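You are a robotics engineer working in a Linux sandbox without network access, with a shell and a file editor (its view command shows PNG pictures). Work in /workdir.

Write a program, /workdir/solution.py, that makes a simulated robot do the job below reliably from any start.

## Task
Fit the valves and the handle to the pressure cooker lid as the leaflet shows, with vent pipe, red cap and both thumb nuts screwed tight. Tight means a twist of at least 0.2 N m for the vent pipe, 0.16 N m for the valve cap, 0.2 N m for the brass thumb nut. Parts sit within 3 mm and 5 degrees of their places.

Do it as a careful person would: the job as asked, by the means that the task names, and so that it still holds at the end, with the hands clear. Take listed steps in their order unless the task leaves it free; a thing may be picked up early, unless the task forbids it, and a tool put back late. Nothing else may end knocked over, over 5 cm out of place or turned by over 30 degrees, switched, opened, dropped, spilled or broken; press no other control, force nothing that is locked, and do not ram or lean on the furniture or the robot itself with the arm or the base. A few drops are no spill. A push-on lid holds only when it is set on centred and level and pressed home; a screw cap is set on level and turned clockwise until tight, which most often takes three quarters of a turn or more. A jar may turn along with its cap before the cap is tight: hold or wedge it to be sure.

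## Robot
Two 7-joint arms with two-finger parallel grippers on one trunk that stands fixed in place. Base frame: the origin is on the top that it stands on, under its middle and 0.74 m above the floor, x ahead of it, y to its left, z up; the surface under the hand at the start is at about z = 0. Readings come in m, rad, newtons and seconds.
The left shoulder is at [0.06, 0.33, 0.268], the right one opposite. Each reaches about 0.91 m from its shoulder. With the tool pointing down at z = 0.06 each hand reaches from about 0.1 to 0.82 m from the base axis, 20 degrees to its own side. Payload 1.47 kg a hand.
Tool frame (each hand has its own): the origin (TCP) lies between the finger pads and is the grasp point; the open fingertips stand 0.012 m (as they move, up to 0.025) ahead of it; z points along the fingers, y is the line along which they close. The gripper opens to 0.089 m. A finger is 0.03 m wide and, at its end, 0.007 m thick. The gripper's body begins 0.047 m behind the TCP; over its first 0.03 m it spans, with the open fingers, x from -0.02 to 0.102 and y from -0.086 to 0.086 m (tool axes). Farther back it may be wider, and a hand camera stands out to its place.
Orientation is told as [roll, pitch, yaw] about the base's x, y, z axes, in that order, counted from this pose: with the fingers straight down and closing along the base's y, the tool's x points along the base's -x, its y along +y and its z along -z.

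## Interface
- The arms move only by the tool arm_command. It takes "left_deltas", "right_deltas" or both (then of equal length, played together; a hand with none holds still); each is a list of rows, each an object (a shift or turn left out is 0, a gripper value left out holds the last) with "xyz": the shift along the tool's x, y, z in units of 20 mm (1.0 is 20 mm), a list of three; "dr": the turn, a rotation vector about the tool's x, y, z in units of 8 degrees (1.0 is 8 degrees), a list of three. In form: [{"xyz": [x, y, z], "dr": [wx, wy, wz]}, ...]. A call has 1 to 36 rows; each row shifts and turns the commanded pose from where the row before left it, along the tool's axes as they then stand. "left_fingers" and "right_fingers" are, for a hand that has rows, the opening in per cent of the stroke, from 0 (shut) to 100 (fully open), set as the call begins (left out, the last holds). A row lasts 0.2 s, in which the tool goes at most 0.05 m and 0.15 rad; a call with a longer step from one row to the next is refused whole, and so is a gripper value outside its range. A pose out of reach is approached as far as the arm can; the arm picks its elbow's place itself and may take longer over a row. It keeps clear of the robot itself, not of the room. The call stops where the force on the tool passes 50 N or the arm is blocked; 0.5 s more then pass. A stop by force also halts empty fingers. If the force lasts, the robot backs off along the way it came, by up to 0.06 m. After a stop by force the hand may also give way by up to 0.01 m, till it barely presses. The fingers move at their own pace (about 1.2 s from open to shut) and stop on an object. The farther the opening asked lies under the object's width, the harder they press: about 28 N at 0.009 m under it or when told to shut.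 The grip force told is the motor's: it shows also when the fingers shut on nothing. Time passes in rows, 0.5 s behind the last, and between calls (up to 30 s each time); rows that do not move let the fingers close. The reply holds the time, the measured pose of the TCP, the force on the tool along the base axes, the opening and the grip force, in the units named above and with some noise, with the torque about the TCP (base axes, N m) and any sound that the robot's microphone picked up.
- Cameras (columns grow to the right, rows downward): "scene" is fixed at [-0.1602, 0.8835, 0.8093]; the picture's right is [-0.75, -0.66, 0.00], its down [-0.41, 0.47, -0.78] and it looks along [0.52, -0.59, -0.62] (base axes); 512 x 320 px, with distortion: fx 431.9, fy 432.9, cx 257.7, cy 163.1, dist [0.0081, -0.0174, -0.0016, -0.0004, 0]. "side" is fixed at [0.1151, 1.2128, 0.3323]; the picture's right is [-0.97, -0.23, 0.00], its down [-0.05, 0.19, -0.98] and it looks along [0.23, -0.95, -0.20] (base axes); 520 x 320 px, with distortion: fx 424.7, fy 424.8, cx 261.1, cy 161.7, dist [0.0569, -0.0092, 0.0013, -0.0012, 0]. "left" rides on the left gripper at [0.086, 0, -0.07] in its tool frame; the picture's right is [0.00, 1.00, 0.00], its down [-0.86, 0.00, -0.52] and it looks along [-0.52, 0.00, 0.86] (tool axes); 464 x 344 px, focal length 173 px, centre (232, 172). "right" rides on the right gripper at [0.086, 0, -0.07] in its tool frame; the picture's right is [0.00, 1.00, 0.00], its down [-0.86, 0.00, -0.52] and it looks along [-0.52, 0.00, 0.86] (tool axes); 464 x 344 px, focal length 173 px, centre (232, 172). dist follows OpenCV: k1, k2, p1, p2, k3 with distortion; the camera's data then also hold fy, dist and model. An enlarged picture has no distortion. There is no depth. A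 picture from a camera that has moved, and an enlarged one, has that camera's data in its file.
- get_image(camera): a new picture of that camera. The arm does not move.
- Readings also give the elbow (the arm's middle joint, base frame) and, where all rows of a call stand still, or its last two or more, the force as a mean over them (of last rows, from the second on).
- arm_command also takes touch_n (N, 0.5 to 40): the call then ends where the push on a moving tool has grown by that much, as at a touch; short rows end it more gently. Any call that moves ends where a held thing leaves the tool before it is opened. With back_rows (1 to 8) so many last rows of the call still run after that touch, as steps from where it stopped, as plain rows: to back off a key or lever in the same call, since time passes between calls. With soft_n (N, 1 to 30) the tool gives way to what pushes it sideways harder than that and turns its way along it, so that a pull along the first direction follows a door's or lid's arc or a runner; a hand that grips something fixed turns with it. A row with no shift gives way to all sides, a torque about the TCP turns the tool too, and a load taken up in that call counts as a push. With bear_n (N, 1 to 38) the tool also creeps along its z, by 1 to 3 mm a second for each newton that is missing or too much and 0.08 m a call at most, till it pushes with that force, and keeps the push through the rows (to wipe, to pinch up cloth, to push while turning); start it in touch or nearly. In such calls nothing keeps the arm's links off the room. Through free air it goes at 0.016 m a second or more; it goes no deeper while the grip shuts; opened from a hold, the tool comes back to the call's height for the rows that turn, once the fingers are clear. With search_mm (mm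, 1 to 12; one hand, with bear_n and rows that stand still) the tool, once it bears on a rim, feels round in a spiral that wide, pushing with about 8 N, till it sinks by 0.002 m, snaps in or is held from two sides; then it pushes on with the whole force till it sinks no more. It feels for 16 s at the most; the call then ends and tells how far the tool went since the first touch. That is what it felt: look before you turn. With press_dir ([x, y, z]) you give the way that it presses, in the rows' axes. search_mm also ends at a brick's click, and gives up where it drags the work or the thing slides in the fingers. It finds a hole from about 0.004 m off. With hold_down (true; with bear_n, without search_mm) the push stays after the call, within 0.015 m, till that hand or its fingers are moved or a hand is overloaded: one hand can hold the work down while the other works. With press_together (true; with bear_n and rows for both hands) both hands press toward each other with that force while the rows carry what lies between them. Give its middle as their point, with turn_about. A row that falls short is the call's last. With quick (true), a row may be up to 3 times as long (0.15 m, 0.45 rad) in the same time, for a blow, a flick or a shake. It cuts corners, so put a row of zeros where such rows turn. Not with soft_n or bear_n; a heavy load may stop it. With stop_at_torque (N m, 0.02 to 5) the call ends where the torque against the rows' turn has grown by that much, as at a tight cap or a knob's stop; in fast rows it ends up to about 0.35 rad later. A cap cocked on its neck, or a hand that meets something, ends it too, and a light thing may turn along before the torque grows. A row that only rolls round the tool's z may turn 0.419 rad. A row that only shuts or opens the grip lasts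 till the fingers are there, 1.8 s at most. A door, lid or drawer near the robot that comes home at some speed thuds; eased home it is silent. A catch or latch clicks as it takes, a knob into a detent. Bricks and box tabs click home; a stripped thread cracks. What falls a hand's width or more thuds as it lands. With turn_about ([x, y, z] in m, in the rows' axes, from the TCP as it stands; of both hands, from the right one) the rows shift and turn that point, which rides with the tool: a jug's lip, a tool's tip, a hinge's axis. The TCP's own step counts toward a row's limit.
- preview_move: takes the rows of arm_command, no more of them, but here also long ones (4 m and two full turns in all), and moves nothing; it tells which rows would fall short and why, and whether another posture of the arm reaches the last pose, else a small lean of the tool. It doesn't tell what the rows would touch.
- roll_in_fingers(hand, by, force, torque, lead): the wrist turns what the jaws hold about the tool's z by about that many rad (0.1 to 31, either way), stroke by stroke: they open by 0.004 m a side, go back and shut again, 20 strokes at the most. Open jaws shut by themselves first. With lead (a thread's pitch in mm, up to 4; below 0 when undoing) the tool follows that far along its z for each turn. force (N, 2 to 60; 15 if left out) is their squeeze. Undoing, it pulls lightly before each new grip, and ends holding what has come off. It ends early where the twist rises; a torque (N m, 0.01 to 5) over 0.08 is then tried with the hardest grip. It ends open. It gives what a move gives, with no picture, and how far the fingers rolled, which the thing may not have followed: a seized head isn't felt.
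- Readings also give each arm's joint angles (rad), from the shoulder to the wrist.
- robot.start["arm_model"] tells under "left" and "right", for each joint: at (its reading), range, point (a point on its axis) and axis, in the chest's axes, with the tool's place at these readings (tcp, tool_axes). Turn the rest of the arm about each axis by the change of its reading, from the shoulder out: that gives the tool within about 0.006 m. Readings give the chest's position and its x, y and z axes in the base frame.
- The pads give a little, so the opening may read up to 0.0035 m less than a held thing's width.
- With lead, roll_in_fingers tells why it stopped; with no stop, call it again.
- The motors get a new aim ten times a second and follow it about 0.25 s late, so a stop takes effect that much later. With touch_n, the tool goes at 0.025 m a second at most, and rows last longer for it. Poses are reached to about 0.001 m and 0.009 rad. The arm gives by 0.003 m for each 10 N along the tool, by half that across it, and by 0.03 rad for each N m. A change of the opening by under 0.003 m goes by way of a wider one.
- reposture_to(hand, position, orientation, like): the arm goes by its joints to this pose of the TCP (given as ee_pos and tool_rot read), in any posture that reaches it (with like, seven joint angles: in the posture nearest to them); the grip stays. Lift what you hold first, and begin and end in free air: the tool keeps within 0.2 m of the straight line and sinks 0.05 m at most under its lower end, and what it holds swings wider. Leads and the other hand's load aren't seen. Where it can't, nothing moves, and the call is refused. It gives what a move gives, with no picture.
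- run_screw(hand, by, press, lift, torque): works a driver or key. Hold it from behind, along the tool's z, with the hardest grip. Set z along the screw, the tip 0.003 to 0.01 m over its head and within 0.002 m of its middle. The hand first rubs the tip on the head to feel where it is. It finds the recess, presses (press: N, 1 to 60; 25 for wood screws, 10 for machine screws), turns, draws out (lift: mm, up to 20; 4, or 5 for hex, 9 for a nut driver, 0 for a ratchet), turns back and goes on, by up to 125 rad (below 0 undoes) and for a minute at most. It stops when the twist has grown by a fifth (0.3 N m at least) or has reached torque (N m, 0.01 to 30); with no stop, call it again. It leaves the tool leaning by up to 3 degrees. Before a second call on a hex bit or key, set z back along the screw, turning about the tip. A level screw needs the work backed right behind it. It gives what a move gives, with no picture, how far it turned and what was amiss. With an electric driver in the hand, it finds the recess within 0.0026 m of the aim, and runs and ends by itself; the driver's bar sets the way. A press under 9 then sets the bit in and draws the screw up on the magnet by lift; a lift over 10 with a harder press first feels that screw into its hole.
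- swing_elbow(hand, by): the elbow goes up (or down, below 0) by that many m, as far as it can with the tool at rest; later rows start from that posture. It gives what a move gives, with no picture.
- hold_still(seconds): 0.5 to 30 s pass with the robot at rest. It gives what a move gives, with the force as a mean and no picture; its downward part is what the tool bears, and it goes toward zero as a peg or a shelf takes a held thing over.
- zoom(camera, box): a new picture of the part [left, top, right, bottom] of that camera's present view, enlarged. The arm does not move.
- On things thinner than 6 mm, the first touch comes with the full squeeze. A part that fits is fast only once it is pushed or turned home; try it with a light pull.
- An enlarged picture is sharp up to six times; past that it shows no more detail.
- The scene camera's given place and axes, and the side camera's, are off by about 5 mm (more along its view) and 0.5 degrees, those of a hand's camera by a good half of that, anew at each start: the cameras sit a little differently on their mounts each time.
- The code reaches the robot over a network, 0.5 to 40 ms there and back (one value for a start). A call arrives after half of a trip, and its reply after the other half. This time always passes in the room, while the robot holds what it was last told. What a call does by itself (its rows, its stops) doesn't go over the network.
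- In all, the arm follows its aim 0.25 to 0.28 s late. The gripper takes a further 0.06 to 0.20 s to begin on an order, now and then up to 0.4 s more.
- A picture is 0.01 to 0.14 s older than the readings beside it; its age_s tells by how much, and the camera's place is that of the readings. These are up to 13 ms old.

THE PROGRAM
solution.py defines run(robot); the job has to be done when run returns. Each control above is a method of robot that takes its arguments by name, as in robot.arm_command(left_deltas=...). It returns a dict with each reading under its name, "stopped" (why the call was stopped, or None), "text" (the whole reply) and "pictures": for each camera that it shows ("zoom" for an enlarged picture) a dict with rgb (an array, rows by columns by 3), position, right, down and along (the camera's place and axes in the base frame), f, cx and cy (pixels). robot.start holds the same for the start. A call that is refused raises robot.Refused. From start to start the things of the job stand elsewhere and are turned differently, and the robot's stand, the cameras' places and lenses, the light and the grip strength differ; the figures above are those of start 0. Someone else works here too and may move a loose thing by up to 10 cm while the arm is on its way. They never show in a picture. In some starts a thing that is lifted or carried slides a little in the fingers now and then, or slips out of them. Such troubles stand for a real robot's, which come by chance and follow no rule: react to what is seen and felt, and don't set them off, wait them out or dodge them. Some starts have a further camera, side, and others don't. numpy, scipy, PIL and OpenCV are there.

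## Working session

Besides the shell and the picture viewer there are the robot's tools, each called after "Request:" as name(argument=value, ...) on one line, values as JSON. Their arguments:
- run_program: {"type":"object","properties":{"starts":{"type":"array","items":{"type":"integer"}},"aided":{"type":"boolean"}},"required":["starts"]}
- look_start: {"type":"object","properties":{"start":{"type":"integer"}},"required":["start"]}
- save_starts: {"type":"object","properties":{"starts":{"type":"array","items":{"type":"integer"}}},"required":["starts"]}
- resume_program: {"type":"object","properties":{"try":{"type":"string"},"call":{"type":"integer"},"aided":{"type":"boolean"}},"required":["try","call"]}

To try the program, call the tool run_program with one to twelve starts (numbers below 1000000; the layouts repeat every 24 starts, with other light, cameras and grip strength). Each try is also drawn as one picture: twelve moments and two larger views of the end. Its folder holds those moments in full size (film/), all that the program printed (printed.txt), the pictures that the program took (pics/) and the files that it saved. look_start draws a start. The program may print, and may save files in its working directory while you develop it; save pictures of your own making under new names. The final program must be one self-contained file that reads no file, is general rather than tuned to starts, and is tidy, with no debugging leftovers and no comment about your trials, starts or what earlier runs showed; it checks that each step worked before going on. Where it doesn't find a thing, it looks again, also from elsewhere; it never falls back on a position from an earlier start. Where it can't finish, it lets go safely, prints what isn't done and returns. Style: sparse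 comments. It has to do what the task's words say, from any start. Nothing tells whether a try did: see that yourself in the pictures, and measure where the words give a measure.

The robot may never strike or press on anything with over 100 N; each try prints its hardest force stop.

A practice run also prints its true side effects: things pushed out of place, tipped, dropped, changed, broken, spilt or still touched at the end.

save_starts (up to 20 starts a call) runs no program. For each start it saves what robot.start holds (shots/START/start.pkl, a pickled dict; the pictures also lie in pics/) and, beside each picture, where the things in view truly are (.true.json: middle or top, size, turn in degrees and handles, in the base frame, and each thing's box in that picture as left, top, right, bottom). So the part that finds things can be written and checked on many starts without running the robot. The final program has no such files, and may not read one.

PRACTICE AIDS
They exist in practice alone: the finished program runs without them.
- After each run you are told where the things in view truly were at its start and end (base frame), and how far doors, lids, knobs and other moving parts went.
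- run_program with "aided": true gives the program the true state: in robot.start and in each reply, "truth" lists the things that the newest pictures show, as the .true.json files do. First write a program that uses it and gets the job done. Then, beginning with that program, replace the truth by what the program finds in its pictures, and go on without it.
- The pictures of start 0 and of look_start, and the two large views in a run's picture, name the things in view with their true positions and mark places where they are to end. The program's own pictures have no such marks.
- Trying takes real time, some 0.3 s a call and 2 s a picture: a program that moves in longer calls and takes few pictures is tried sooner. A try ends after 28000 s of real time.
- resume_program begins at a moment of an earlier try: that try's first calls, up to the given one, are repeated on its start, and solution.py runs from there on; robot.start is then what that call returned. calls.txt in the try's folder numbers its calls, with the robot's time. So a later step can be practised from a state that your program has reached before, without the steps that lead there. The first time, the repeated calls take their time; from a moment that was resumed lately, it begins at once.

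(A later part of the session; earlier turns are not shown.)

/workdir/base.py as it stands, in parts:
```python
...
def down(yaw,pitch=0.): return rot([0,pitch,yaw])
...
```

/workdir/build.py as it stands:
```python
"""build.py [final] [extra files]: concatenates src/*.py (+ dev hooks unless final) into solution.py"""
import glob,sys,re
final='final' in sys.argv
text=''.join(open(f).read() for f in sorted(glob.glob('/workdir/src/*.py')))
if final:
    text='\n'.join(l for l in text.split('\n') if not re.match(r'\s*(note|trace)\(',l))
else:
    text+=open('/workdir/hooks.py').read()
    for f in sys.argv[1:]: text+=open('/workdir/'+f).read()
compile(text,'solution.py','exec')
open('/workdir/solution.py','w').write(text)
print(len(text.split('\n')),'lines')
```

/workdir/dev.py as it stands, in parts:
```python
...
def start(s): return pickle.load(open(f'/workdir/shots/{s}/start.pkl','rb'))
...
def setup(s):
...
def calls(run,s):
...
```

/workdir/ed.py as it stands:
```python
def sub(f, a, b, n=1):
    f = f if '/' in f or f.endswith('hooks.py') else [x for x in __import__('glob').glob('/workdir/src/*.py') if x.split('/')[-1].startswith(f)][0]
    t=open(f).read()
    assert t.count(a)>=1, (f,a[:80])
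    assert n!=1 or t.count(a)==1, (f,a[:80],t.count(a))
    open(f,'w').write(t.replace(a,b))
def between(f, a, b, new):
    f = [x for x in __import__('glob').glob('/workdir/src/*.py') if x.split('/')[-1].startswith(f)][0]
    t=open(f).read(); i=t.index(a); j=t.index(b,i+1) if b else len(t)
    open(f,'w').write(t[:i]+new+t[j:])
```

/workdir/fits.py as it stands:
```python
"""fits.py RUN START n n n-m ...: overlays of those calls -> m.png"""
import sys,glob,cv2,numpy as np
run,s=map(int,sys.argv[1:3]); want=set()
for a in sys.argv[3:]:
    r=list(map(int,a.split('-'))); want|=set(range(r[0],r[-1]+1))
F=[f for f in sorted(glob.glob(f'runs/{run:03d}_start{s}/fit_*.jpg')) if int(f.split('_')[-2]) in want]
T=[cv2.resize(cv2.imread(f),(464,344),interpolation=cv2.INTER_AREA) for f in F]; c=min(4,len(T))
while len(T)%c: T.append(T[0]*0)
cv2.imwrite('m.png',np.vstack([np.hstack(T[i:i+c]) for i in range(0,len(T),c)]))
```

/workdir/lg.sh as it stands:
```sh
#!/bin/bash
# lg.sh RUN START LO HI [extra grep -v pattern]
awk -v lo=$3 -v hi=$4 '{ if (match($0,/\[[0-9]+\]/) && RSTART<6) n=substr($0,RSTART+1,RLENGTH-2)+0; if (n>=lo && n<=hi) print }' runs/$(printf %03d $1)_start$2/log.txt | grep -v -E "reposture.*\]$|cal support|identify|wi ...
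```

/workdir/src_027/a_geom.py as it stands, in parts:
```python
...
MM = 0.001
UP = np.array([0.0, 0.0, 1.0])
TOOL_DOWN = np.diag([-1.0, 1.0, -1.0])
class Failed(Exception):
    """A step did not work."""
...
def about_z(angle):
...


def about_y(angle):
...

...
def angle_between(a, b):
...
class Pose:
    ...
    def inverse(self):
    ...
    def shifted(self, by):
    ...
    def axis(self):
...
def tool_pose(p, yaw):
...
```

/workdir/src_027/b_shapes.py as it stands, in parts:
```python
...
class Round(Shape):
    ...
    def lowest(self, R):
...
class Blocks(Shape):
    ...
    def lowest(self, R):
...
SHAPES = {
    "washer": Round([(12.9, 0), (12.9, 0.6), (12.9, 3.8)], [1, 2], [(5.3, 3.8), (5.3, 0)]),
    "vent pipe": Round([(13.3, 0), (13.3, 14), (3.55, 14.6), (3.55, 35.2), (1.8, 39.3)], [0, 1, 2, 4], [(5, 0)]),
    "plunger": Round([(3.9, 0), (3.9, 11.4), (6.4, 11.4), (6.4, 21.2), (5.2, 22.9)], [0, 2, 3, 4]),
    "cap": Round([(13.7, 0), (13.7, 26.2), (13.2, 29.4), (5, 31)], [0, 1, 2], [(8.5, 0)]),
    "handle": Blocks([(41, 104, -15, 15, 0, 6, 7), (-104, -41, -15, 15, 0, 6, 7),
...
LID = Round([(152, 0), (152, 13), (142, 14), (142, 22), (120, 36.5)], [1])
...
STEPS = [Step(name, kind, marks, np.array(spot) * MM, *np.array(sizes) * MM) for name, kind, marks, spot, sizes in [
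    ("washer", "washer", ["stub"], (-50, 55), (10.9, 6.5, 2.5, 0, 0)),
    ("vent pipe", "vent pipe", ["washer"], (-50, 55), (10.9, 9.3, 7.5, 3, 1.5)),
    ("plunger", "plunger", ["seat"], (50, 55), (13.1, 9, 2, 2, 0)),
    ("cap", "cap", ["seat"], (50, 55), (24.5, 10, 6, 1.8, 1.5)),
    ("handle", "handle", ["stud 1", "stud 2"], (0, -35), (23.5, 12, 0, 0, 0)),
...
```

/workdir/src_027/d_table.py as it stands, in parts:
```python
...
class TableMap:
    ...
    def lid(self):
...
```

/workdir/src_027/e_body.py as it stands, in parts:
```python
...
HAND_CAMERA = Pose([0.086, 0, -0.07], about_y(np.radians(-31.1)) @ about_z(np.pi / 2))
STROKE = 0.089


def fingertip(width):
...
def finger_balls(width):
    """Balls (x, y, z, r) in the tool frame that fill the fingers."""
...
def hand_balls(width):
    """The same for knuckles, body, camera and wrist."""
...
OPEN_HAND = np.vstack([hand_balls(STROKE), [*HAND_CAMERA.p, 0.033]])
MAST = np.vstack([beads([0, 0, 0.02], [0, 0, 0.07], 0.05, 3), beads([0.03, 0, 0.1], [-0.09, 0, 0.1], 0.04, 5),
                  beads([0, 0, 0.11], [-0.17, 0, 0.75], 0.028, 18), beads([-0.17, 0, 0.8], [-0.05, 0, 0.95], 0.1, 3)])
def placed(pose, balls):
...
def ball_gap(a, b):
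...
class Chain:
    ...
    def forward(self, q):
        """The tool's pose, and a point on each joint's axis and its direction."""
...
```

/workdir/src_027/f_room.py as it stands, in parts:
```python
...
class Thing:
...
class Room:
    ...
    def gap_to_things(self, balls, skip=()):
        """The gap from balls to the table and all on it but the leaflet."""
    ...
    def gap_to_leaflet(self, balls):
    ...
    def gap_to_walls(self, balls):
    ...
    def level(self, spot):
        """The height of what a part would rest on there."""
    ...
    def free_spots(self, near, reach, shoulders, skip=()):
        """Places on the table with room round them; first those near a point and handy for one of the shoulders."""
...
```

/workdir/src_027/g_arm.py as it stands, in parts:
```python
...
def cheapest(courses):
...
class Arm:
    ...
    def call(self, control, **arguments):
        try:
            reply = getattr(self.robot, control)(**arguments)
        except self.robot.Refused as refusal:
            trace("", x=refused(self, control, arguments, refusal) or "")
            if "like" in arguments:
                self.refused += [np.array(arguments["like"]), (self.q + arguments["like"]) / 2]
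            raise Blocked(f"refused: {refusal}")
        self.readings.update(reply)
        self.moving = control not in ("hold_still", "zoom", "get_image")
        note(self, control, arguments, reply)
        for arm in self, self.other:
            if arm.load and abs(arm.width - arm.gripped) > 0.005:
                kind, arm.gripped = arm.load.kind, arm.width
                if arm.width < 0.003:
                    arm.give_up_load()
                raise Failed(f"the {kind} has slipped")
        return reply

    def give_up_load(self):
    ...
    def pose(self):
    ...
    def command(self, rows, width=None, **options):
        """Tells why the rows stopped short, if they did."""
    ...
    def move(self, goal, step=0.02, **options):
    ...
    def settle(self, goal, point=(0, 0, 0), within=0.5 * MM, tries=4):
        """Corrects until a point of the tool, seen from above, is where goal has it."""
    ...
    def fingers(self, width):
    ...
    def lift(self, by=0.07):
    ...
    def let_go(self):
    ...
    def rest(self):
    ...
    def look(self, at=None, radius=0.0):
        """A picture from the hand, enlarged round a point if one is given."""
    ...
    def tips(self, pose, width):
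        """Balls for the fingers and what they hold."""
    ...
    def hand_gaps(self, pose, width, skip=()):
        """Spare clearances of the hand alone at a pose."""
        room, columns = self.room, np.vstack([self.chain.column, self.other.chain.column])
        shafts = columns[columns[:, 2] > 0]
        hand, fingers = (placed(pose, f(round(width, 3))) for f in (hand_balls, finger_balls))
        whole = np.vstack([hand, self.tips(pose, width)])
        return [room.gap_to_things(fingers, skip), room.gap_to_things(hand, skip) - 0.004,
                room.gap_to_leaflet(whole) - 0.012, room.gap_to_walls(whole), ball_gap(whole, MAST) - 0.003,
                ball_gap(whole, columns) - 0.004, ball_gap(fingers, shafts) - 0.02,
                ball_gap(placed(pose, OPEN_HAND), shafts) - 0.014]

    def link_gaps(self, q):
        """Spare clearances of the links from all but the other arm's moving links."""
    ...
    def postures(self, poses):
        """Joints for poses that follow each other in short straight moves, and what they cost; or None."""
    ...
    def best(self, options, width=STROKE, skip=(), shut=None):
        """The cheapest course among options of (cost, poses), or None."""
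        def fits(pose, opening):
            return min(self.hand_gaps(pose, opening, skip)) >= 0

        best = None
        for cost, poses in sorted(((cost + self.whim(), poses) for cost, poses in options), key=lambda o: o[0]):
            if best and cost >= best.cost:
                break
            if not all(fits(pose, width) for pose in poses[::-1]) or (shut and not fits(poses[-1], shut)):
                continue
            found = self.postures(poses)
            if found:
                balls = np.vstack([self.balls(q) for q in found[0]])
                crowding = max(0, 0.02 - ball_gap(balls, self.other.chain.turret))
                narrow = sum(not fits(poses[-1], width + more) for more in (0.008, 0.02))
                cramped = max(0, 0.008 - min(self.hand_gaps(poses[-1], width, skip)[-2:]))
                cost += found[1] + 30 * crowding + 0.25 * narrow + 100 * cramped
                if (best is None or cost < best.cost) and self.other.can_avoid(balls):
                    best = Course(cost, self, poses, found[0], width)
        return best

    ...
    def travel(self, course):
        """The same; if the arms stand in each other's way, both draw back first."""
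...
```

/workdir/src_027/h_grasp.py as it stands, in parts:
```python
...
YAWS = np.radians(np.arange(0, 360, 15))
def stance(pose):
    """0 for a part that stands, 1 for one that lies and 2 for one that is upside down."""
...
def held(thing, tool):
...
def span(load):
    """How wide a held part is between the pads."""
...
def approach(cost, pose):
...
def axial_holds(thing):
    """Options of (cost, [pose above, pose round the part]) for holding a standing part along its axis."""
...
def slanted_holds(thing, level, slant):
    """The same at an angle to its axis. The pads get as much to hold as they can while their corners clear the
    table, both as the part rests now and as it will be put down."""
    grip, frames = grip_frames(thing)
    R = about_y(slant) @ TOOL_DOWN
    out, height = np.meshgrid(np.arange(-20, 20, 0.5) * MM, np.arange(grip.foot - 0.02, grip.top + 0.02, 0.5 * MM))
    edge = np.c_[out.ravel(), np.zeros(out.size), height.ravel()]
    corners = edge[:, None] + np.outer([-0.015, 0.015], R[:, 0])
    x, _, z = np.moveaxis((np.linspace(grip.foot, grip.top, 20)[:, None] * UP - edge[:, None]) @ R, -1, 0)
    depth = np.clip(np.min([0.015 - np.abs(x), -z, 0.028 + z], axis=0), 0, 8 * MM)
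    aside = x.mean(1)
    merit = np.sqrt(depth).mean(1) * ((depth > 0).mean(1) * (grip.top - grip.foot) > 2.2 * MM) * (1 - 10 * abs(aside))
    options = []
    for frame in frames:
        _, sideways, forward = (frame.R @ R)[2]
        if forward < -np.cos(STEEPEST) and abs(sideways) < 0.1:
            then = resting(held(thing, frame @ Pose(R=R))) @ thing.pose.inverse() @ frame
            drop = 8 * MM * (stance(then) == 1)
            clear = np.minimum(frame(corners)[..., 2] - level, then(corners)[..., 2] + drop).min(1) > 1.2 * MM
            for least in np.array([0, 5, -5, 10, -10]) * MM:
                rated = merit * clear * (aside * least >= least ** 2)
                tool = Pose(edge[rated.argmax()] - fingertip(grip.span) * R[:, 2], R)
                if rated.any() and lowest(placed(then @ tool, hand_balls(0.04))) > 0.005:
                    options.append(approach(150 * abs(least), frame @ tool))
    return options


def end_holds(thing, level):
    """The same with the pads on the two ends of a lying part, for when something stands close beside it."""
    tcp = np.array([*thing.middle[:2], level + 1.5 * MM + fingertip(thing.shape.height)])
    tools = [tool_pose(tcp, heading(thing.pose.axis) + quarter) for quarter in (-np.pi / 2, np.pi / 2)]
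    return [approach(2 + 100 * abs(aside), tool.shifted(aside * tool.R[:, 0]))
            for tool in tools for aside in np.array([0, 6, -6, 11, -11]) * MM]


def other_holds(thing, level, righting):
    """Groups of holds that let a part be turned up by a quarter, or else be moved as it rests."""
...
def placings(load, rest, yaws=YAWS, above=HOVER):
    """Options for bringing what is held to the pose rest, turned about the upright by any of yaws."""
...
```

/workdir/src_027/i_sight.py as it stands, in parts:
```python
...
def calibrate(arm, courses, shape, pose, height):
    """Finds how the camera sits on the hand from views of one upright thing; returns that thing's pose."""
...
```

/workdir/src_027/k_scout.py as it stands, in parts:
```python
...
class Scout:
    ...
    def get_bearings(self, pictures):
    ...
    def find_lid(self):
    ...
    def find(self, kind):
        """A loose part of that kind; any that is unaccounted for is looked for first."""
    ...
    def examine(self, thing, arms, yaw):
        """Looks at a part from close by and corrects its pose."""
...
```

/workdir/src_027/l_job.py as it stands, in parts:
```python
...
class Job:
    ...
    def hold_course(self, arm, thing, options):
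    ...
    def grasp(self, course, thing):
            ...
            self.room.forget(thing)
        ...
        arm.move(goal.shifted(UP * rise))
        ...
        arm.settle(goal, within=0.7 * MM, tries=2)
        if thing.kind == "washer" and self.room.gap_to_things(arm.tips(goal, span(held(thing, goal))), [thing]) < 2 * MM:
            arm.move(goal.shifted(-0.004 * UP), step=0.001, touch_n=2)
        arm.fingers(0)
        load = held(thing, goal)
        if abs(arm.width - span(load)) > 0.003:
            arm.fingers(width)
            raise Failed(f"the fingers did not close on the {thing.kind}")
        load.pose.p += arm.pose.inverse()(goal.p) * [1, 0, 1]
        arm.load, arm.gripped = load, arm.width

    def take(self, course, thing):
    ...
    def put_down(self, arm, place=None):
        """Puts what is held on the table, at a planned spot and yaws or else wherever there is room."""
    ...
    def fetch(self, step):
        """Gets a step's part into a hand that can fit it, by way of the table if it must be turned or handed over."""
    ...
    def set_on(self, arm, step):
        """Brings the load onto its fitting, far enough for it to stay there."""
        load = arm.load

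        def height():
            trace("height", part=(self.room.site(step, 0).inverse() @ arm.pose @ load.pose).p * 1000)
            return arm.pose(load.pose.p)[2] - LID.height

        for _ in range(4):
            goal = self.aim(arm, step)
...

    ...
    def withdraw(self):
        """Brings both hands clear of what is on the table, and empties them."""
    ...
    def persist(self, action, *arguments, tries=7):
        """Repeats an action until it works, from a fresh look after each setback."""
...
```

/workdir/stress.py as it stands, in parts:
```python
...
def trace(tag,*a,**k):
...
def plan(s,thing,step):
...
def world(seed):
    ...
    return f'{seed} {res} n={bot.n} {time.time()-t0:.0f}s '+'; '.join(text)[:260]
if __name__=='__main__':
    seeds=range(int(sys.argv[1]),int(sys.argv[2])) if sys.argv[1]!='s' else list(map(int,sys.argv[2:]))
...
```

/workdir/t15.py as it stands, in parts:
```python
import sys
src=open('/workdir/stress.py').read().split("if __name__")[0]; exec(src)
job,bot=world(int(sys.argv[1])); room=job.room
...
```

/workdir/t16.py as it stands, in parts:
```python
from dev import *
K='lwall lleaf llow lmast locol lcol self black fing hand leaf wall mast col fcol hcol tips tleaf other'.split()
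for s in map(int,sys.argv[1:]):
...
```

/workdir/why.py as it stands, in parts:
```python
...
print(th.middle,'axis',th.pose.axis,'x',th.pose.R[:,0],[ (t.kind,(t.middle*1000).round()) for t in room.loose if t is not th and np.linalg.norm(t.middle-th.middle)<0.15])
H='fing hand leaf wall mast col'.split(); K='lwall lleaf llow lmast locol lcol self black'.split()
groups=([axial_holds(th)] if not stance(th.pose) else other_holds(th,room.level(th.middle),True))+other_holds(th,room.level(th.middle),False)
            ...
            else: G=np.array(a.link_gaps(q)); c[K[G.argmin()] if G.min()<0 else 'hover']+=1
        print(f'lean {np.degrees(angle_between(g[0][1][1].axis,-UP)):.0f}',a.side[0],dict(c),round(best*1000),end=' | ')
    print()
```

```bash
cd /workdir; W=150 ./lg.sh 27 40 262 364 "examine $|lid rim" | grep -E "truth|SETBACK|take|load|plan|examine|fingers': 0.0|touch_n': 4" | head -40; python3 fits.py 27 40 187 193 219 225 256 263 >/dev/null; python3 - <<'E'
from dev import *
for s,ns in (40,(191,223,261)),(41,(195,)):
    C=calls(27,s)
    for n in ns:
        _,side,_,_,r=C[n]; P=Pose(r[side+'_ee_pos'],Rotation.from_euler('xyz',r[side+'_tool_rot']).as_matrix()@TOOL_DOWN)
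        print(s,n,'lean',round(np.degrees(angle_between(P.axis,-UP))),'x.z',P.R[2,0].round(2),'corner z',(P([[-0.015,0,0.0254],[0.015,0,0.0254]])[:,2].min()*1000).round(1),r[side+'_finger_force'])
E
```

```text
 [263] load support=0.72 free=[0 1] d=[-0.37 -0.12 0.08] tilt=[-0. 0. -0.]
 truth {' plunger': ([225, -284, 75], 90)}
 truth {' plunger': ([384, -400, 77], 92)}
 [267] load support=0.72 free=[0 1] d=[-0.05 -0.18 0. ] tilt=[0. 0. 0.]
 [267] load support=0.74 free=[0 1 2 4] d=[-1.65 -0.3 1.8 ] tilt=[ 0. -1.05 0. ]
 truth {' plunger': ([383, -399, 21], 92)}
 [268] t=417 r {'touch_n': 4} p=[ 385.17 -399.62 43.11] w=13.4 F=[-0.3, -0.6, -1.2]
 truth {' plunger': ([382, -399, 7], 92)}
 truth {' plunger': ([382, -398, 7], 90)}
 [277] examine plunger merit=0.98 d=[-0.5 0.2 -0. ] axis=[ 1. 0. -0.] views=2
 [277] plan side=right cost=2.24 place=[ 0.54 -0.36 0. ]
 [282] take plunger support=0.71 d=[0.45 0.12 0. ] p=[ 382.59 -398.81 6.4 ]
 [284] t=443 r {'touch_n': 4} p=[ 399.83 -397.86 31.34] w=28.7 F=[-0.5, -0.6, 0.4]
 [285] t=444 r {'right_fingers': 0.0} p=[ 399.73 -397.86 31.24] w=12.6 F=[0.3, -0.3, 0.4]
 [287] load support=0.66 free=[0 1] d=[-1.39 -0.43 1.16] tilt=[-0. -0. -0.]
 truth {' plunger': ([382, -398, 77], 90)}
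 truth {' plunger': ([358, -387, 7], 90)}
 [289] SETBACK why=the plunger has slipped
 [304] examine plunger merit=1.09 d=[ 0.51 0.83 -0. ] axis=[ 1. -0.1 0. ] views=2
 [304] plan side=right cost=2.36 place=[ 0.54 -0.36 0. ]
 [309] take plunger support=0.76 d=[1.93 0.15 0. ] p=[ 359.53 -387.99 6.4 ]
 [311] t=488 r {'touch_n': 4} p=[ 378.5 -390.41 29.81] w=28.7 F=[0.9, -0.4, 0.9]
 truth {' plunger': ([314, -414, 7], 90)}
 [313] t=490 r {'right_fingers': 0.0} p=[ 376.9 -389.11 29.21] w=0.0 F=[-0.8, 0.5, 0.4] STOP1 the held thing left the tool; the commanded pose is now 
 truth {' plunger': ([303, -422, 7], 90)}
 [314] SETBACK why=the fingers did not close on the plunger
 [327] examine plunger merit=0.06 d=[23.72 4.46 16.18] axis=[-0. -0. 1.] views=2
 [327] SETBACK why=the plunger is not where it was
 [352] examine plunger merit=1.07 d=[4.22 1.58 0. ] axis=[ 0.57 -0.82 -0. ] views=2
 [352] plan side=right cost=2.48 place=[ 0.54 -0.36 0. ]
 [358] take plunger support=0.69 d=[ 1.36 -2.14 0. ] p=[ 304.48 -423.37 6.4 ]
 [360] t=567 r {'touch_n': 4} p=[ 314.64 -437.78 31.26] w=28.8 F=[-0.2, 0.2, -0.5]
 truth {' plunger': ([300, -420, 6], 90)}
 [361] t=568 r {'right_fingers': 0.0} p=[ 315.14 -438.38 32.06] w=0.0 F=[0.1, -1.8, 2.3]
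 truth {' plunger': ([297, -423, 7], 90)}
 [362] SETBACK why=the fingers did not close on the plunger
40 191 lean 36 x.z -0.59 corner z 1.9 27.4
40 223 lean 12 x.z -0.21 corner z 1.7 28.2
40 261 lean 12 x.z -0.21 corner z 1.5 28.0
41 195 lean 40 x.z -0.65 corner z 2.0 24.2
```

View /workdir/m.png

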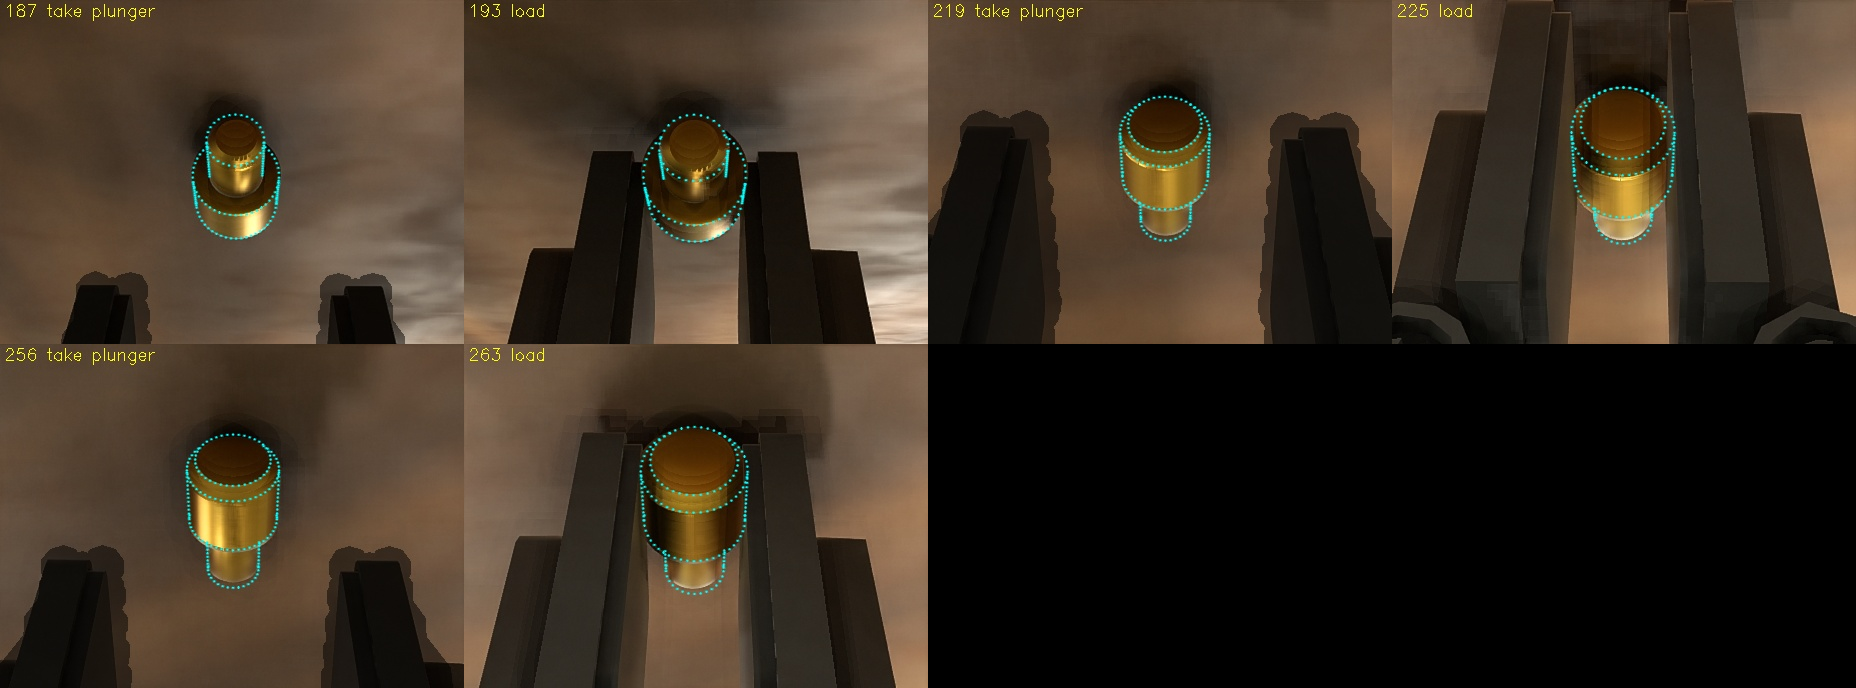

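```bash
cd /workdir; cat > probe_pad.py <<'E'

def run(robot):
    job = Job(robot)
    job.scout.get_bearings(robot.start["pictures"])
    job.scout.find_lid()
    room = job.room
    top = room.lid @ Pose([0.05, 0.055, LID.height + 0.0131])
    def options(top):
        return [(0, [tool_pose(top.p + UP * 0.08, y), tool_pose(top.p + UP * 0.02, y)]) for y in YAWS]
    course = cheapest(a.best(options(top), 0.03, ["seat"]) for a in job.arms)
    arm = course.arm
    job.scout.calibrate(arm)
    top = room.lid @ Pose([0.05, 0.055, LID.height + 0.0131])
    course = arm.best(options(top), 0.03, ["seat"])
    arm.travel(course)
    R = course.poses[0].R
    arm.fingers(0.008)
    arm.move(Pose(top.p + UP * 0.032, R)); arm.settle(Pose(top.p + UP * 0.032, R))
    arm.move(Pose(top.p + UP * 0.02, R), step=0.001, touch_n=1.5)
    arm.rest()
    z0 = arm.pose.p[2]
    print("touch", round((z0 - top.p[2]) * 1000, 1), round(arm.width * 1000, 1), arm.readings[arm.side + "_contact_force"])
    arm.move(Pose(top.p + UP * 0.032, R))
    def trial(d, x):
        arm.fingers(0.028)
        goal = Pose(top.p + UP * (0.0254 - d) + R[:, 0] * x, R)
        arm.move(goal); arm.settle(goal, tries=3)
        arm.command([{}], 0.008)
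        arm.rest()
        local = arm.pose.inverse()(top.p)
        print(f"d={(0.0254 - local[2]) * 1000:.1f} x={local[0] * 1000:.1f} w={arm.width * 1000:.1f} Fz={arm.readings[arm.side + '_contact_force'][2]}", end=" | ")
    for d in 6, 4, 3.2, 2.4, 1.6, 0.8:
        trial(d * MM, 0)
    print()
    for x in 11, 13, 14.5, 16, 18, -11, -13, -14.5, -16, -18:
        trial(7 * MM, x * MM)
    arm.fingers(0.04)
    arm.lift()
    for w in 0.089, 0.05:
        arm.fingers(w)
        arm.look(arm.pose([0, w / 2, 0.015]), 0.022)
E
python3 build.py probe_pad.py
```

```text
2263 lines
```

Request:
run_program(starts=[9], aided=true)

```text
start 9: the program ran to its end; ended at 143 s after 130 calls; force stops 0; side effects: none; picture: runs/028_start9/film.png
truly, at the start (base frame, m): cooker lid middle [0.416, -0.148, 0.03], turned 131.0 degrees; fibre washer middle [0.551, -0.418, 0.018], turned -73.0 degrees; pressure weight middle [0.633, -0.211, 0.019], turned 58.0 degrees; valve plunger middle [0.688, -0.288, 0.011], turned 75.0 degrees; lid handle middle [0.174, 0.03, 0.025], turned -49.0 degrees; vent pipe middle [0.617, -0.284, 0.02], turned -123.0 degrees; valve cap middle [0.26, -0.338, 0.016], turned -121.0 degrees; brass thumb nut middle [0.32, 0.109, 0.008], turned 58.0 degrees; brass thumb nut middle [0.15, -0.071, 0.008], turned 165.0 degrees; valve parts board middle [0.537, -0.47, 0.01], turned -73.0 degrees; leaflet middle [0.632, 0.042, 0.133], turned -47.0 degrees
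truly, at the end (base frame, m): cooker lid middle [0.416, -0.147, 0.03], turned 131.0 degrees; fibre washer middle [0.551, -0.418, 0.018], turned -73.0 degrees; pressure weight middle [0.633, -0.211, 0.019], turned 58.0 degrees; valve plunger middle [0.688, -0.288, 0.011], turned 75.0 degrees; lid handle middle [0.174, 0.03, 0.025], turned -49.0 degrees; vent pipe middle [0.617, -0.284, 0.02], turned -123.0 degrees; valve cap middle [0.26, -0.338, 0.016], turned -121.0 degrees; brass thumb nut middle [0.32, 0.109, 0.008], turned 58.0 degrees; brass thumb nut middle [0.15, -0.071, 0.008], turned 165.0 degrees; leaflet middle [0.632, 0.042, 0.133], turned -47.0 degrees; valve parts board middle [0.537, -0.47, 0.01], turned -73.0 degrees
touch 25.7 8.0 [-0.2, -0.2, 0.5]
d=6.3 x=-0.2 w=15.5 Fz=0.0 | d=3.8 x=-0.5 w=15.9 Fz=1.0 | d=2.8 x=-0.2 w=15.7 Fz=0.2 | d=2.2 x=0.8 w=15.5 Fz=-0.7 | d=-0.1 x=-0.8 w=6.8 Fz=3.4 | d=-0.3 x=-0.1 w=7.5 Fz=2.2 | 
d=6.8 x=-10.9 w=15.7 Fz=0.5 | d=6.7 x=-13.1 w=15.3 Fz=0.3 | d=6.9 x=-14.7 w=15.1 Fz=-0.6 | d=7.2 x=-16.1 w=15.2 Fz=-0.2 | d=6.6 x=-20.2 w=8.3 Fz=0.4 | d=7.8 x=11.0 w=15.6 Fz=0.3 | d=7.8 x=12.5 w=15.5 Fz=-0.2 | d=6.5 x=14.3 w=15.4 Fz=0.2 | d=7.6 x=15.4 w=15.4 Fz=1.1 | d=7.5 x=20.5 w=12.6 Fz=0.9 |
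```

```bash
cd /workdir; grep -E "examine plunger|identify" runs/027_start41/log.txt | tail -12 | cut -c1-150; cat > why2.py <<'E'
"""why2.py LAYOUT STEPINDEX x y yaw: lying part there"""
import sys
src=open('/workdir/stress.py').read().split("if __name__")[0]; exec(src)
job,bot=world(int(sys.argv[1])); room=job.room; k=int(sys.argv[2]); step=STEPS[k]
for st in STEPS[:k]:
    room.on_lid[st.name]=(SHAPES[st.kind],Pose([*st.spot,LID.height+st.rise])); room.loose.remove(next(t for t in room.loose if t.kind==st.kind))
th=next(t for t in room.loose if t.kind==step.kind)
x,y,yaw=map(float,sys.argv[3:6]); R=about_z(np.radians(yaw))@about_y(np.pi/2); th.pose=Pose(np.array([x,y,0])-R@th.shape.middle,R); th.pose.p[2]=-th.shape.lowest(R)
H='fing hand leaf wall mast col fcol hcol'.split(); K='lwall lleaf llow lmast locol lcol self black'.split()
for g in other_holds(th,room.level(th.middle),True)+other_holds(th,room.level(th.middle),False):
    for a in job.arms:
        c=Counter(); best=-1
        for cost,poses in g:
            w=span(held(th,poses[1]))+0.008; G=np.min([a.hand_gaps(p,w,[th]) for p in poses],axis=0)
            if G.min()<0: c[H[G.argmin()]]+=1; best=max(best,G.min()); continue
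            if a.postures(poses): c['OK']+=1; continue
            q=a.chain.inverse(poses[1])
            if q is None or abs(q[6])>2.65: c['ik']+=1
            else: G=np.array(a.link_gaps(q)); c[K[G.argmin()] if G.min()<0 else 'hover']+=1
        print(f'lean {np.degrees(angle_between(g[0][1][1].axis,-UP)):.0f}',a.side[0],dict(c),round(best*1000),end=' | ')
    print()
try: c,p=job.plan(th,step); print(c.arm.side,c.poses[1].axis,p and p[0])
except Failed as e: print(e)
E
python3 why2.py 17 2 0.298 0.033 6
```

```text
 [238] identify plunger merit=0.88 p=[303.05  32.69  11.45] axis=[0. 0. 1.]
 [244] identify plunger merit=1.02 p=[298.49  33.4    6.4 ] axis=[ 1.    0.05 -0.  ]
 [250] examine plunger merit=1.03 d=[-0.85  0.19 -0.  ] axis=[ 0.99  0.11 -0.  ] views=2
 [261] identify plunger merit=1.07 p=[296.7   32.74   6.4 ] axis=[ 0.99  0.1  -0.  ]
 [271] examine plunger merit=0.98 d=[ 1.91  0.87 -0.  ] axis=[ 0.99  0.1  -0.  ] views=2
 [279] identify plunger merit=1.1 p=[297.09  32.7    6.4 ] axis=[0.99 0.1  0.  ]
 [285] examine plunger merit=1.05 d=[ 0.43  0.03 -0.  ] axis=[0.99 0.1  0.  ] views=2
 [294] identify plunger merit=0.84 p=[303.58  28.17  11.45] axis=[-0. -0.  1.]
 [298] identify plunger merit=1.1 p=[297.16  32.91   6.4 ] axis=[1.  0.1 0. ]
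 [304] examine plunger merit=1.03 d=[0.02 0.21 0.  ] axis=[ 1.   0.1 -0. ] views=2
 [313] identify plunger merit=1.1 p=[297.02  32.86   6.4 ] axis=[ 1.   0.1 -0. ]
 [319] examine plunger merit=1.05 d=[ 0.08  0.03 -0.  ] axis=[1.  0.1 0. ] views=2
lean 50 l {'leaf': 3} -89 | lean 50 r {'leaf': 3} -89 | 
lean 50 l {'leaf': 3} -98 | lean 50 r {'leaf': 3} -98 | 
lean 40 l {'leaf': 2} -89 | lean 40 r {'leaf': 2} -89 | 
lean 36 l {'hand': 3} -20 | lean 36 r {'hand': 3} -20 | 
lean 24 l {'leaf': 3} -16 | lean 24 r {'leaf': 3} -16 | 
lean 12 l {'leaf': 5} -7 | lean 12 r {'leaf': 5} -7 | 
lean 0 l {'leaf': 5} -9 | lean 0 r {'leaf': 5} -9 | 
lean 12 l {'leaf': 5} -16 | lean 12 r {'leaf': 5} -16 | 
lean 24 l {'leaf': 3} -36 | lean 24 r {'leaf': 3} -36 | 
lean 36 l {'leaf': 3} -55 | lean 36 r {'leaf': 3} -55 | 
lean 48 l {'leaf': 2} -97 | lean 48 r {'leaf': 2} -97 | 
lean 36 l {'leaf': 3} -79 | lean 36 r {'leaf': 3} -79 | 
lean 24 l {'leaf': 3} -63 | lean 24 r {'leaf': 3} -63 | 
lean 12 l {'leaf': 5} -44 | lean 12 r {'leaf': 5} -44 | 
lean 0 l {'leaf': 5} -24 | lean 0 r {'leaf': 5} -24 | 
lean 12 l {'leaf': 5} -7 | lean 12 r {'leaf': 5} -7 | 
lean 24 l {'leaf': 3} -18 | lean 24 r {'leaf': 3} -18 | 
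lean 36 l {'leaf': 3} -15 | lean 36 r {'leaf': 3} -15 | 
lean 48 l {'hand': 3} -27 | lean 48 r {'hand': 3} -27 | 
lean 0 l {'leaf': 10} -10 | lean 0 r {'leaf': 10} -10 | 
no way to take hold of the plunger
```

```bash
cd /workdir; grep -h REFUSED runs/027_start41/log.txt runs/027_start31/log.txt | sed -E 's/ +/ /g' | cut -c1-420; python3 - <<'E'
from dev import *
room,arms=setup(17); a=arms[0]
q0=np.array([1.36,0.25,0.08,2.19,-0.74,1.14,-0.7]); q1=np.array([1.46,0.35,0,2.13,-0.83,1.25,2.51])
a.readings['left_gripper_width']=0.013
for q in np.linspace(q0,q1,9):
    P=a.chain.forward(q)[0]; print((np.array(a.link_gaps(q)+a.hand_gaps(P,0.013))*1000).round().astype(int), round(lowest(placed(P,hand_balls(0.013)))*1000), P.p)
E
W=200 ./lg.sh 27 31 298 308; W=200 ./lg.sh 27 46 50 58;  W=220 ./lg.sh 27 47 120 130; W=220 ./lg.sh 27 47 160 170
```

```text
 [200] REFUSED left it found no way there; nothing moved from=[242.68 -53.83 101.15] q=[ 1.36 0.25 0.08 2.19 -0.74 1.14 -0.7 ] to=[259.01 -51.95 97.95] q=[ 1.46 0.35 0. 2.13 -0.83 1.25 2.51] w=13 other=[-1.3 -0.19 -0.01 1.87 -0. 1.47 0.42] gaps=[140. 194. 113. 92. 78. 313. 98. 880. 64. 61. 92. 307. 101. 80. 241. 70. 44. 74. 36.]
 [305] REFUSED right it found no way there; nothing moved from=[ 139.38 -158.76 119.18] q=[ 0.95 -0.43 0.02 2.77 0.16 1.26 0.56] to=[ -17.26 -242.12 100.39] q=[ 1.9 -0.53 0. 2.94 0.2 1.33 0.23] w=33 other=[ 0.55 -0.19 -0.02 1.87 -0. 1.47 0.93] gaps=[379. 416. 156. 25. 325. 84. 61. 880. 57. 82. 374. 370. 18. 32. 13. 33. 39. 416. 239.]
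 [305] REFUSED right it found no way there; nothing moved from=[ 139.38 -158.76 119.18] q=[ 0.95 -0.43 0.02 2.77 0.16 1.26 0.56] to=[ -17.26 -242.12 100.39] q=[ 1.9 -0.53 0. 2.94 0.2 1.33 0.23] w=33 other=[ 0.55 -0.19 -0.02 1.87 -0. 1.47 0.93] gaps=[ 379. 416. 156. 25. 325. 84. 61. -120. 57. 82. 374. 370. 18. 32. 13. 33. 39. 416. 239.]
[131 203 146 103  91 299  96 880  58  57 114 314  94  94 228  84] 79 [ 0.239 -0.056  0.102]
[133 201 142 102  89 301  96 880  62  57 112 312  98  92 233  82] 81 [ 0.242 -0.055  0.101]
[134 200 138 100  87 303  96 880  59  52 110 308  98  89 234  79] 90 [ 0.244 -0.055  0.1  ]
[135 198 133  99  85 305  97 880  58  57 107 305 100  87 233  77] 88 [ 0.246 -0.054  0.099]
[136 197 129  98  84 306  97 880  59  62 104 304  86  85 233  75] 85 [ 0.249 -0.053  0.098]
[137 195 125  96  82 308  98 880  64  65 103 305  75  83 235  73] 85 [ 0.251 -0.053  0.098]
[139 193 120  95  80 310  98 880  62  56 102 301  74  82 237  72] 88 [ 0.254 -0.053  0.097]
[140 192 116  93  79 312  98 880  62  53 101 298  84  80 238  70] 92 [ 0.256 -0.052  0.097]
[141 190 111  92  77 314  99 880  65  61  99 297 101  79 241  69] 89 [ 0.259 -0.052  0.097]
 [300] examine nut merit=1.17 d=[-0.2 0.26 -0. ] axis=[0. 0. 1.] views=2
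 [300] examine 
 [300] plan side=right cost=2.71 place=[ 0.36 -0.36 0. ]
 [305] REFUSED right it found no way there; nothing moved from=[ 139.38 -158.76 119.18] q=[ 0.95 -0.43 0.02 2.77 0.16 1.26 0.56] to=[ -17.26 -242.12 100.39] q=[ 1.9 -0.53 0. 2.94 0.2 1.33 0.23] w=33 o
 [305] x=
 [305] BLOCKED 
 [305] REFUSED right it found no way there; nothing moved from=[ 139.38 -158.76 119.18] q=[ 0.95 -0.43 0.02 2.77 0.16 1.26 0.56] to=[ -17.26 -242.12 100.39] q=[ 1.9 -0.53 0. 2.94 0.2 1.33 0.23] w=33 o
 [305] x=
 [305] SETBACK why=refused: it found no way there; nothing moved
 [308] lid rim=0.93 support=0.89 p=[ 313.14 -151.39 0. ] yaw=129.66
 [51] board support=0.84 p=[210.13 -63.37 -0. ] yaw=-92.83
 [55] BLOCKED 
 [56] SETBACK why=the left arm can't make way
 [120] take vent pipe support=0.75 d=[0.28 0.05 0. ] p=[ 565.92 -452.6 19.65]
 [121] t=197 r {} p=[ 566.17 -452.51 66.56] w=42.7 F=[-0.4, 0.2, 0.1]
 [122] t=200 r {'touch_n': 4} p=[ 565.97 -451.41 28.76] w=42.7 F=[-0.4, -0.4, 0.3]
 [123] t=200 r {} p=[ 565.67 -452.51 30.26] w=42.7 F=[-0.6, 0.5, 0.1]
 [124] t=202 r {'right_fingers': 0.0} p=[ 565.77 -452.61 30.56] w=26.3 F=[-0.3, -0.1, 0.2]
 [126] load support=0.78 free=[0 1] d=[ 0.1 -0.04 0. ] tilt=[ 0. -0. -0.]
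 truth {'ent pipe': ([565, -454, 88], 0)}
 [127] t=204 r {} p=[ 565.67 -454.54 98.39] w=26.3 F=[1.1, -0.5, 0.4]
 truth {'ent pipe': ([538, -422, 20], 0)}
 [128] t=207 r reposture {} p=[ 352.37 -318.64 108.59] w=0.2 F=[0.1, -1.3, -0.6] stopped (right hand): the held thing left the tool; the commanded pose is now the measured one
 [128] SETBACK why=the vent pipe has slipped
 [129] t=208 r {'right_fingers': 8.0} p=[ 352.47 -318.64 108.59] w=8.0 F=[-0.1, 0.9, -0.2]
 [160] t=251 r {} p=[ 538.04 -422.93 66.46] w=42.7 F=[-0.6, -0.3, 0.3]
 [161] t=254 r {'touch_n': 4} p=[ 537.24 -423.93 30.06] w=42.7 F=[0.2, 0.2, 0.8]
 [162] t=255 r {} p=[ 537.74 -422.13 28.56] w=42.7 F=[0.5, -0.2, 0.0]
 [163] t=256 r {'right_fingers': 0.0} p=[ 537.74 -422.13 28.56] w=26.0 F=[-0.1, -1.0, 0.2]
 [165] load support=0.72 free=[0 1] d=[ 0. 0.13 -0. ] tilt=[-0. 0. -0.]
 truth {'ent pipe': ([539, -420, 20], 0)}
 [166] t=259 r {} p=[ 538.75 -422.77 97.16] w=11.1 F=[0.3, 0.2, 0.2]
 [166] SETBACK why=the vent pipe has slipped
 [167] t=260 r reposture {} p=[ 538.85 -422.47 97.06] w=0.0 F=[0.4, 1.1, 0.4] stopped (right hand): the held thing left the tool; the commanded pose is now the measured one
 [167] SETBACK why=the vent pipe has slipped
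 [168] t=261 r {'right_fingers': 7.8} p=[ 538.85 -422.87 97.06] w=8.0 F=[0.1, 0.2, -1.2]
```

```bash
cd /workdir; cat > /tmp/e1.py <<'E'
from ed import *
sub('h','''    depth = np.clip(np.min([0.015 - np.abs(x), -z, 0.028 + z], axis=0), 0, 8 * MM)
    aside = x.mean(1)
    merit = np.sqrt(depth).mean(1) * ((depth > 0).mean(1) * (grip.top - grip.foot) > 2.2 * MM) * (1 - 10 * abs(aside))
''','''    depth = np.clip(np.min([0.015 - np.abs(x), -z - PAD_INSET, 0.028 + z], axis=0), 0, 8 * MM)
    aside, firm = x.mean(1), (depth > 1 * MM).mean(1) * (grip.top - grip.foot) > 2 * MM
    merit = np.sqrt(depth / (8 * MM)).mean(1) * firm * (1 - 10 * abs(aside))
''')
sub('h','approach(150 * abs(least), frame @ tool)','approach(100 * abs(least) + 4 * (1 - rated.max()), frame @ tool)')
sub('h','approach(2 + 100 * abs(aside)','approach(3.5 + 100 * abs(aside)')
sub('e','STROKE = 0.089\n','STROKE = 0.089\nPAD_INSET = 1.5 * MM  # the pads end this far behind the fingertips\n')
sub('l','''        if thing.kind == "washer" and self.room.gap_to_things(arm.tips(goal, span(held(thing, goal))), [thing]) < 2 * MM:
            arm.move(goal.shifted(-0.004 * UP), step=0.001, touch_n=2)
        arm.fingers(0)
        load = held(thing, goal)
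''','''        load = held(thing, goal)
        if self.room.gap_to_things(placed(goal.shifted(-1.5 * MM * UP), finger_balls(round(span(load), 3))), [thing]) < 0.5 * MM:
            arm.move(goal.shifted(-0.004 * UP), step=0.001, touch_n=2)
        arm.fingers(0)
''')
sub('g','''                kind, arm.gripped = arm.load.kind, arm.width
                if arm.width < 0.003:
                    arm.give_up_load()
                raise Failed(f"the {kind} has slipped")
''','''                load = arm.load
                arm.give_up_load()
                arm.call("hold_still", seconds=1.5)
                if arm.width > 0.003:
                    arm.load, arm.gripped = load, arm.width
                raise Failed(f"the {load.kind} has slipped")
''')
sub('g','''room.gap_to_leaflet(whole) - 0.012, room.gap_to_walls(whole), ball_gap(whole, MAST) - 0.003,
                ball_gap(whole, columns) - 0.004, ball_gap(fingers, shafts) - 0.02,
                ball_gap(placed(pose, OPEN_HAND), shafts) - 0.014]''','''room.gap_to_walls(whole), ball_gap(whole, MAST) - 0.003, ball_gap(whole, columns) - 0.004,
                room.gap_to_leaflet(whole) - max(0.001, 0.012 - 0.004 * self.setbacks),
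                ball_gap(fingers, shafts) - 0.02, ball_gap(placed(pose, OPEN_HAND), shafts) - 0.014]''')
sub('g','skip)[-2:]))','skip)[-3:]))')
sub('l','tries=7','tries=10')
E
PYTHONPATH=. python3 /tmp/e1.py; sed -i "s/H='fing hand leaf wall mast col fcol hcol'/H='fing hand wall mast col leaf fcol hcol'/" why2.py; sed -i "s/H='fing hand leaf wall mast col'/H='fing hand wall mast col leaf fcol hcol'/" why.py; cat > t18.py <<'E'
from dev import *
for kind,R in ('plunger',about_y(np.pi/2)),('cap',about_y(np.pi/2)),('vent pipe',about_y(np.pi/2)),('nut',about_y(np.pi/2)),('weight',about_y(np.pi/2)),('nut',np.eye(3)),('plunger',np.eye(3)),('washer',np.eye(3)),('nut',about_y(np.pi)):
    th=Thing(kind,Pose([0,0,0],R)); th.pose.p[2]=-th.shape.lowest(R); print(kind,stance(th.pose))
    for righting in (True,False)[not stance(th.pose):]:
        out=[]
        for g in other_holds(th,0,righting):
            c,p=min(g,key=lambda o:o[0]); P=p[1]; C=P([[-0.015,0,0.0254],[0.015,0,0.0254]]); low=C[C[:,2].argmin()]
            out.append(f"{np.degrees(angle_between(P.axis,-UP)):.0f}:{c:.1f}"+(f"({low[0]*1000:.0f},{low[2]*1000:.1f})" if righting else ''))
        print('   ',*out)
E
python3 t18.py
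```

```text
plunger 1
   
    36:4.2 24:3.4 12:2.5 0:1.4 12:2.5 24:3.4 36:4.2 36:4.2 24:3.4 12:2.5 0:1.4 12:2.5 24:3.4 36:4.2 48:4.5 0:3.5
cap 1
    50:4.2(20,1.0) 50:4.2(20,1.0) 40:4.0(24,1.3)
    36:3.1 24:2.1 12:1.0 0:0.5 12:1.0 24:2.1 36:3.1 48:5.8 48:4.2 36:3.1 24:2.1 12:1.0 0:0.5 12:1.0 24:2.1 36:3.1 48:3.6 0:3.5
vent pipe 1
   
    36:2.3 24:1.6 12:0.7 0:0.0 12:0.7 24:1.6 36:2.3 36:2.3 24:1.6 12:0.7 0:0.0 12:0.7 24:1.6 36:2.3 48:2.8 0:3.5
nut 1
   
    36:2.3 24:1.7 12:0.7 0:0.0 12:0.7 24:1.7 36:2.3 36:2.3 24:1.7 12:0.7 0:0.0 12:0.7 24:1.7 36:2.3 48:2.8 0:3.5
weight 1
    50:4.7(20,1.0) 50:4.7(20,1.0) 40:4.2(24,0.7)
    36:2.0 24:1.2 12:0.5 0:0.1 12:0.5 24:1.2 36:2.0 48:5.4 48:4.6 36:2.0 24:1.2 12:0.5 0:0.1 12:0.5 24:1.2 36:2.0 48:2.5 0:3.5
nut 0
    36:2.7 24:2.4 12:1.9 0:0.8 12:1.9 24:2.4 36:2.7 48:3.0
plunger 0
    36:1.6 24:1.1 12:0.5 0:0.0 12:0.5 24:1.1 36:1.6 48:1.9
washer 0
   
nut 2
    50:4.5(0,1.2) 40:4.8(-2,1.5)
    48:4.7 36:3.8 24:3.5 12:3.0 12:3.0 24:3.5 36:3.8 48:4.7 36:3.8 24:3.5 12:3.0 0:2.0 12:3.0 24:3.5 36:3.8
```

```bash
cd /workdir; cat > /tmp/e1.py <<'E'
from ed import *
sub('h','drop = 8 * MM * (stance(then) == 1)','drop = 8 * MM if stance(then) == 1 else 4.5 * MM')
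sub('h','''    """The same at an angle to its axis. The pads get as much to hold as they can while their corners clear the
    table, both as the part rests now and as it will be put down."""''','''    """The same at an angle to its axis. The pads get as much to hold as they can while their corners clear the
    table, both as the part rests now and as it will be let go just above it."""''')
E
PYTHONPATH=. python3 /tmp/e1.py; python3 t18.py | grep -E "^[a-z]|\("; cat > probe_right.py <<'E'

def run(robot):
    job = Job(robot)
    job.scout.get_bearings(robot.start["pictures"])
    job.persist(job.scout.find_lid, tries=3)
    job.persist(job.prepare)
    room, rnd = job.room, np.random.default_rng(int(job.room.lid.p[0] * 1e5))
    for step in STEPS[2], STEPS[2], STEPS[2], STEPS[1], STEPS[5]:
        def topple():
            for _ in range(3):
                thing = job.scout.find(step.kind)
                job.scout.examine(thing, job.arms, 0)
                if stance(thing.pose): return
                for slant in (48, -48):
                    course = cheapest(job.hold_course(a, thing, slanted_holds(thing, room.level(thing.middle), np.radians(slant)) or axial_holds(thing)) for a in job.arms)
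                    if course: break
                job.take(course, thing)
                arm, load = course.arm, course.arm.load
                for spot in room.free_spots(arm.pose.p, 0.04, [arm.chain.shoulder]):
                    opts = []
                    for s in 1, -1:
                        R = about_y(s * np.radians(42)) @ TOOL_DOWN @ load.pose.R
                        if abs(R[2, 2]) < 0.3:
                            opts += placings(load, Pose(spot - R @ load.shape.middle * [1, 1, 0] + UP * (0.004 - load.shape.lowest(R)), R), rnd.permutation(YAWS)[:8])
                    c = opts and arm.best(opts, span(load) + 0.016)
                    if c: break
                else:
                    job.put_down(arm); raise Failed("no toppling")
                arm.travel(c); arm.move(c.poses[1], touch_n=3); arm.let_go()
                return
        def right():
            arm = job.fetch(step)
            trace("RIGHTED", kind=step.kind)
            job.put_down(arm)
        try:
            trace("=====", step="topple " + step.kind)
            job.persist(topple, tries=2)
            trace("=====", step="right " + step.kind)
            job.persist(right, tries=4)
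        except Failed as e:
            trace("GAVE UP", why=str(e)); job.withdraw()
E
python3 build.py probe_right.py; python3 chk.py | head -2
```

```text
plunger 1
    50:4.6(16,1.4) 40:4.6(20,1.2)
cap 1
    50:5.9(29,1.0) 50:3.8(16,1.0) 40:3.5(20,1.3)
vent pipe 1
    50:4.9(16,1.1) 40:4.7(20,1.4)
nut 1
    50:4.7(16,1.5) 40:4.4(20,1.3)
weight 1
    50:5.7(23,1.0) 50:3.7(16,1.0) 40:3.3(20,0.7)
nut 0
plunger 0
washer 0
nut 2
    50:4.5(0,1.2) 40:4.8(-2,1.5)
2266 lines
undefined set()
unused set()
```

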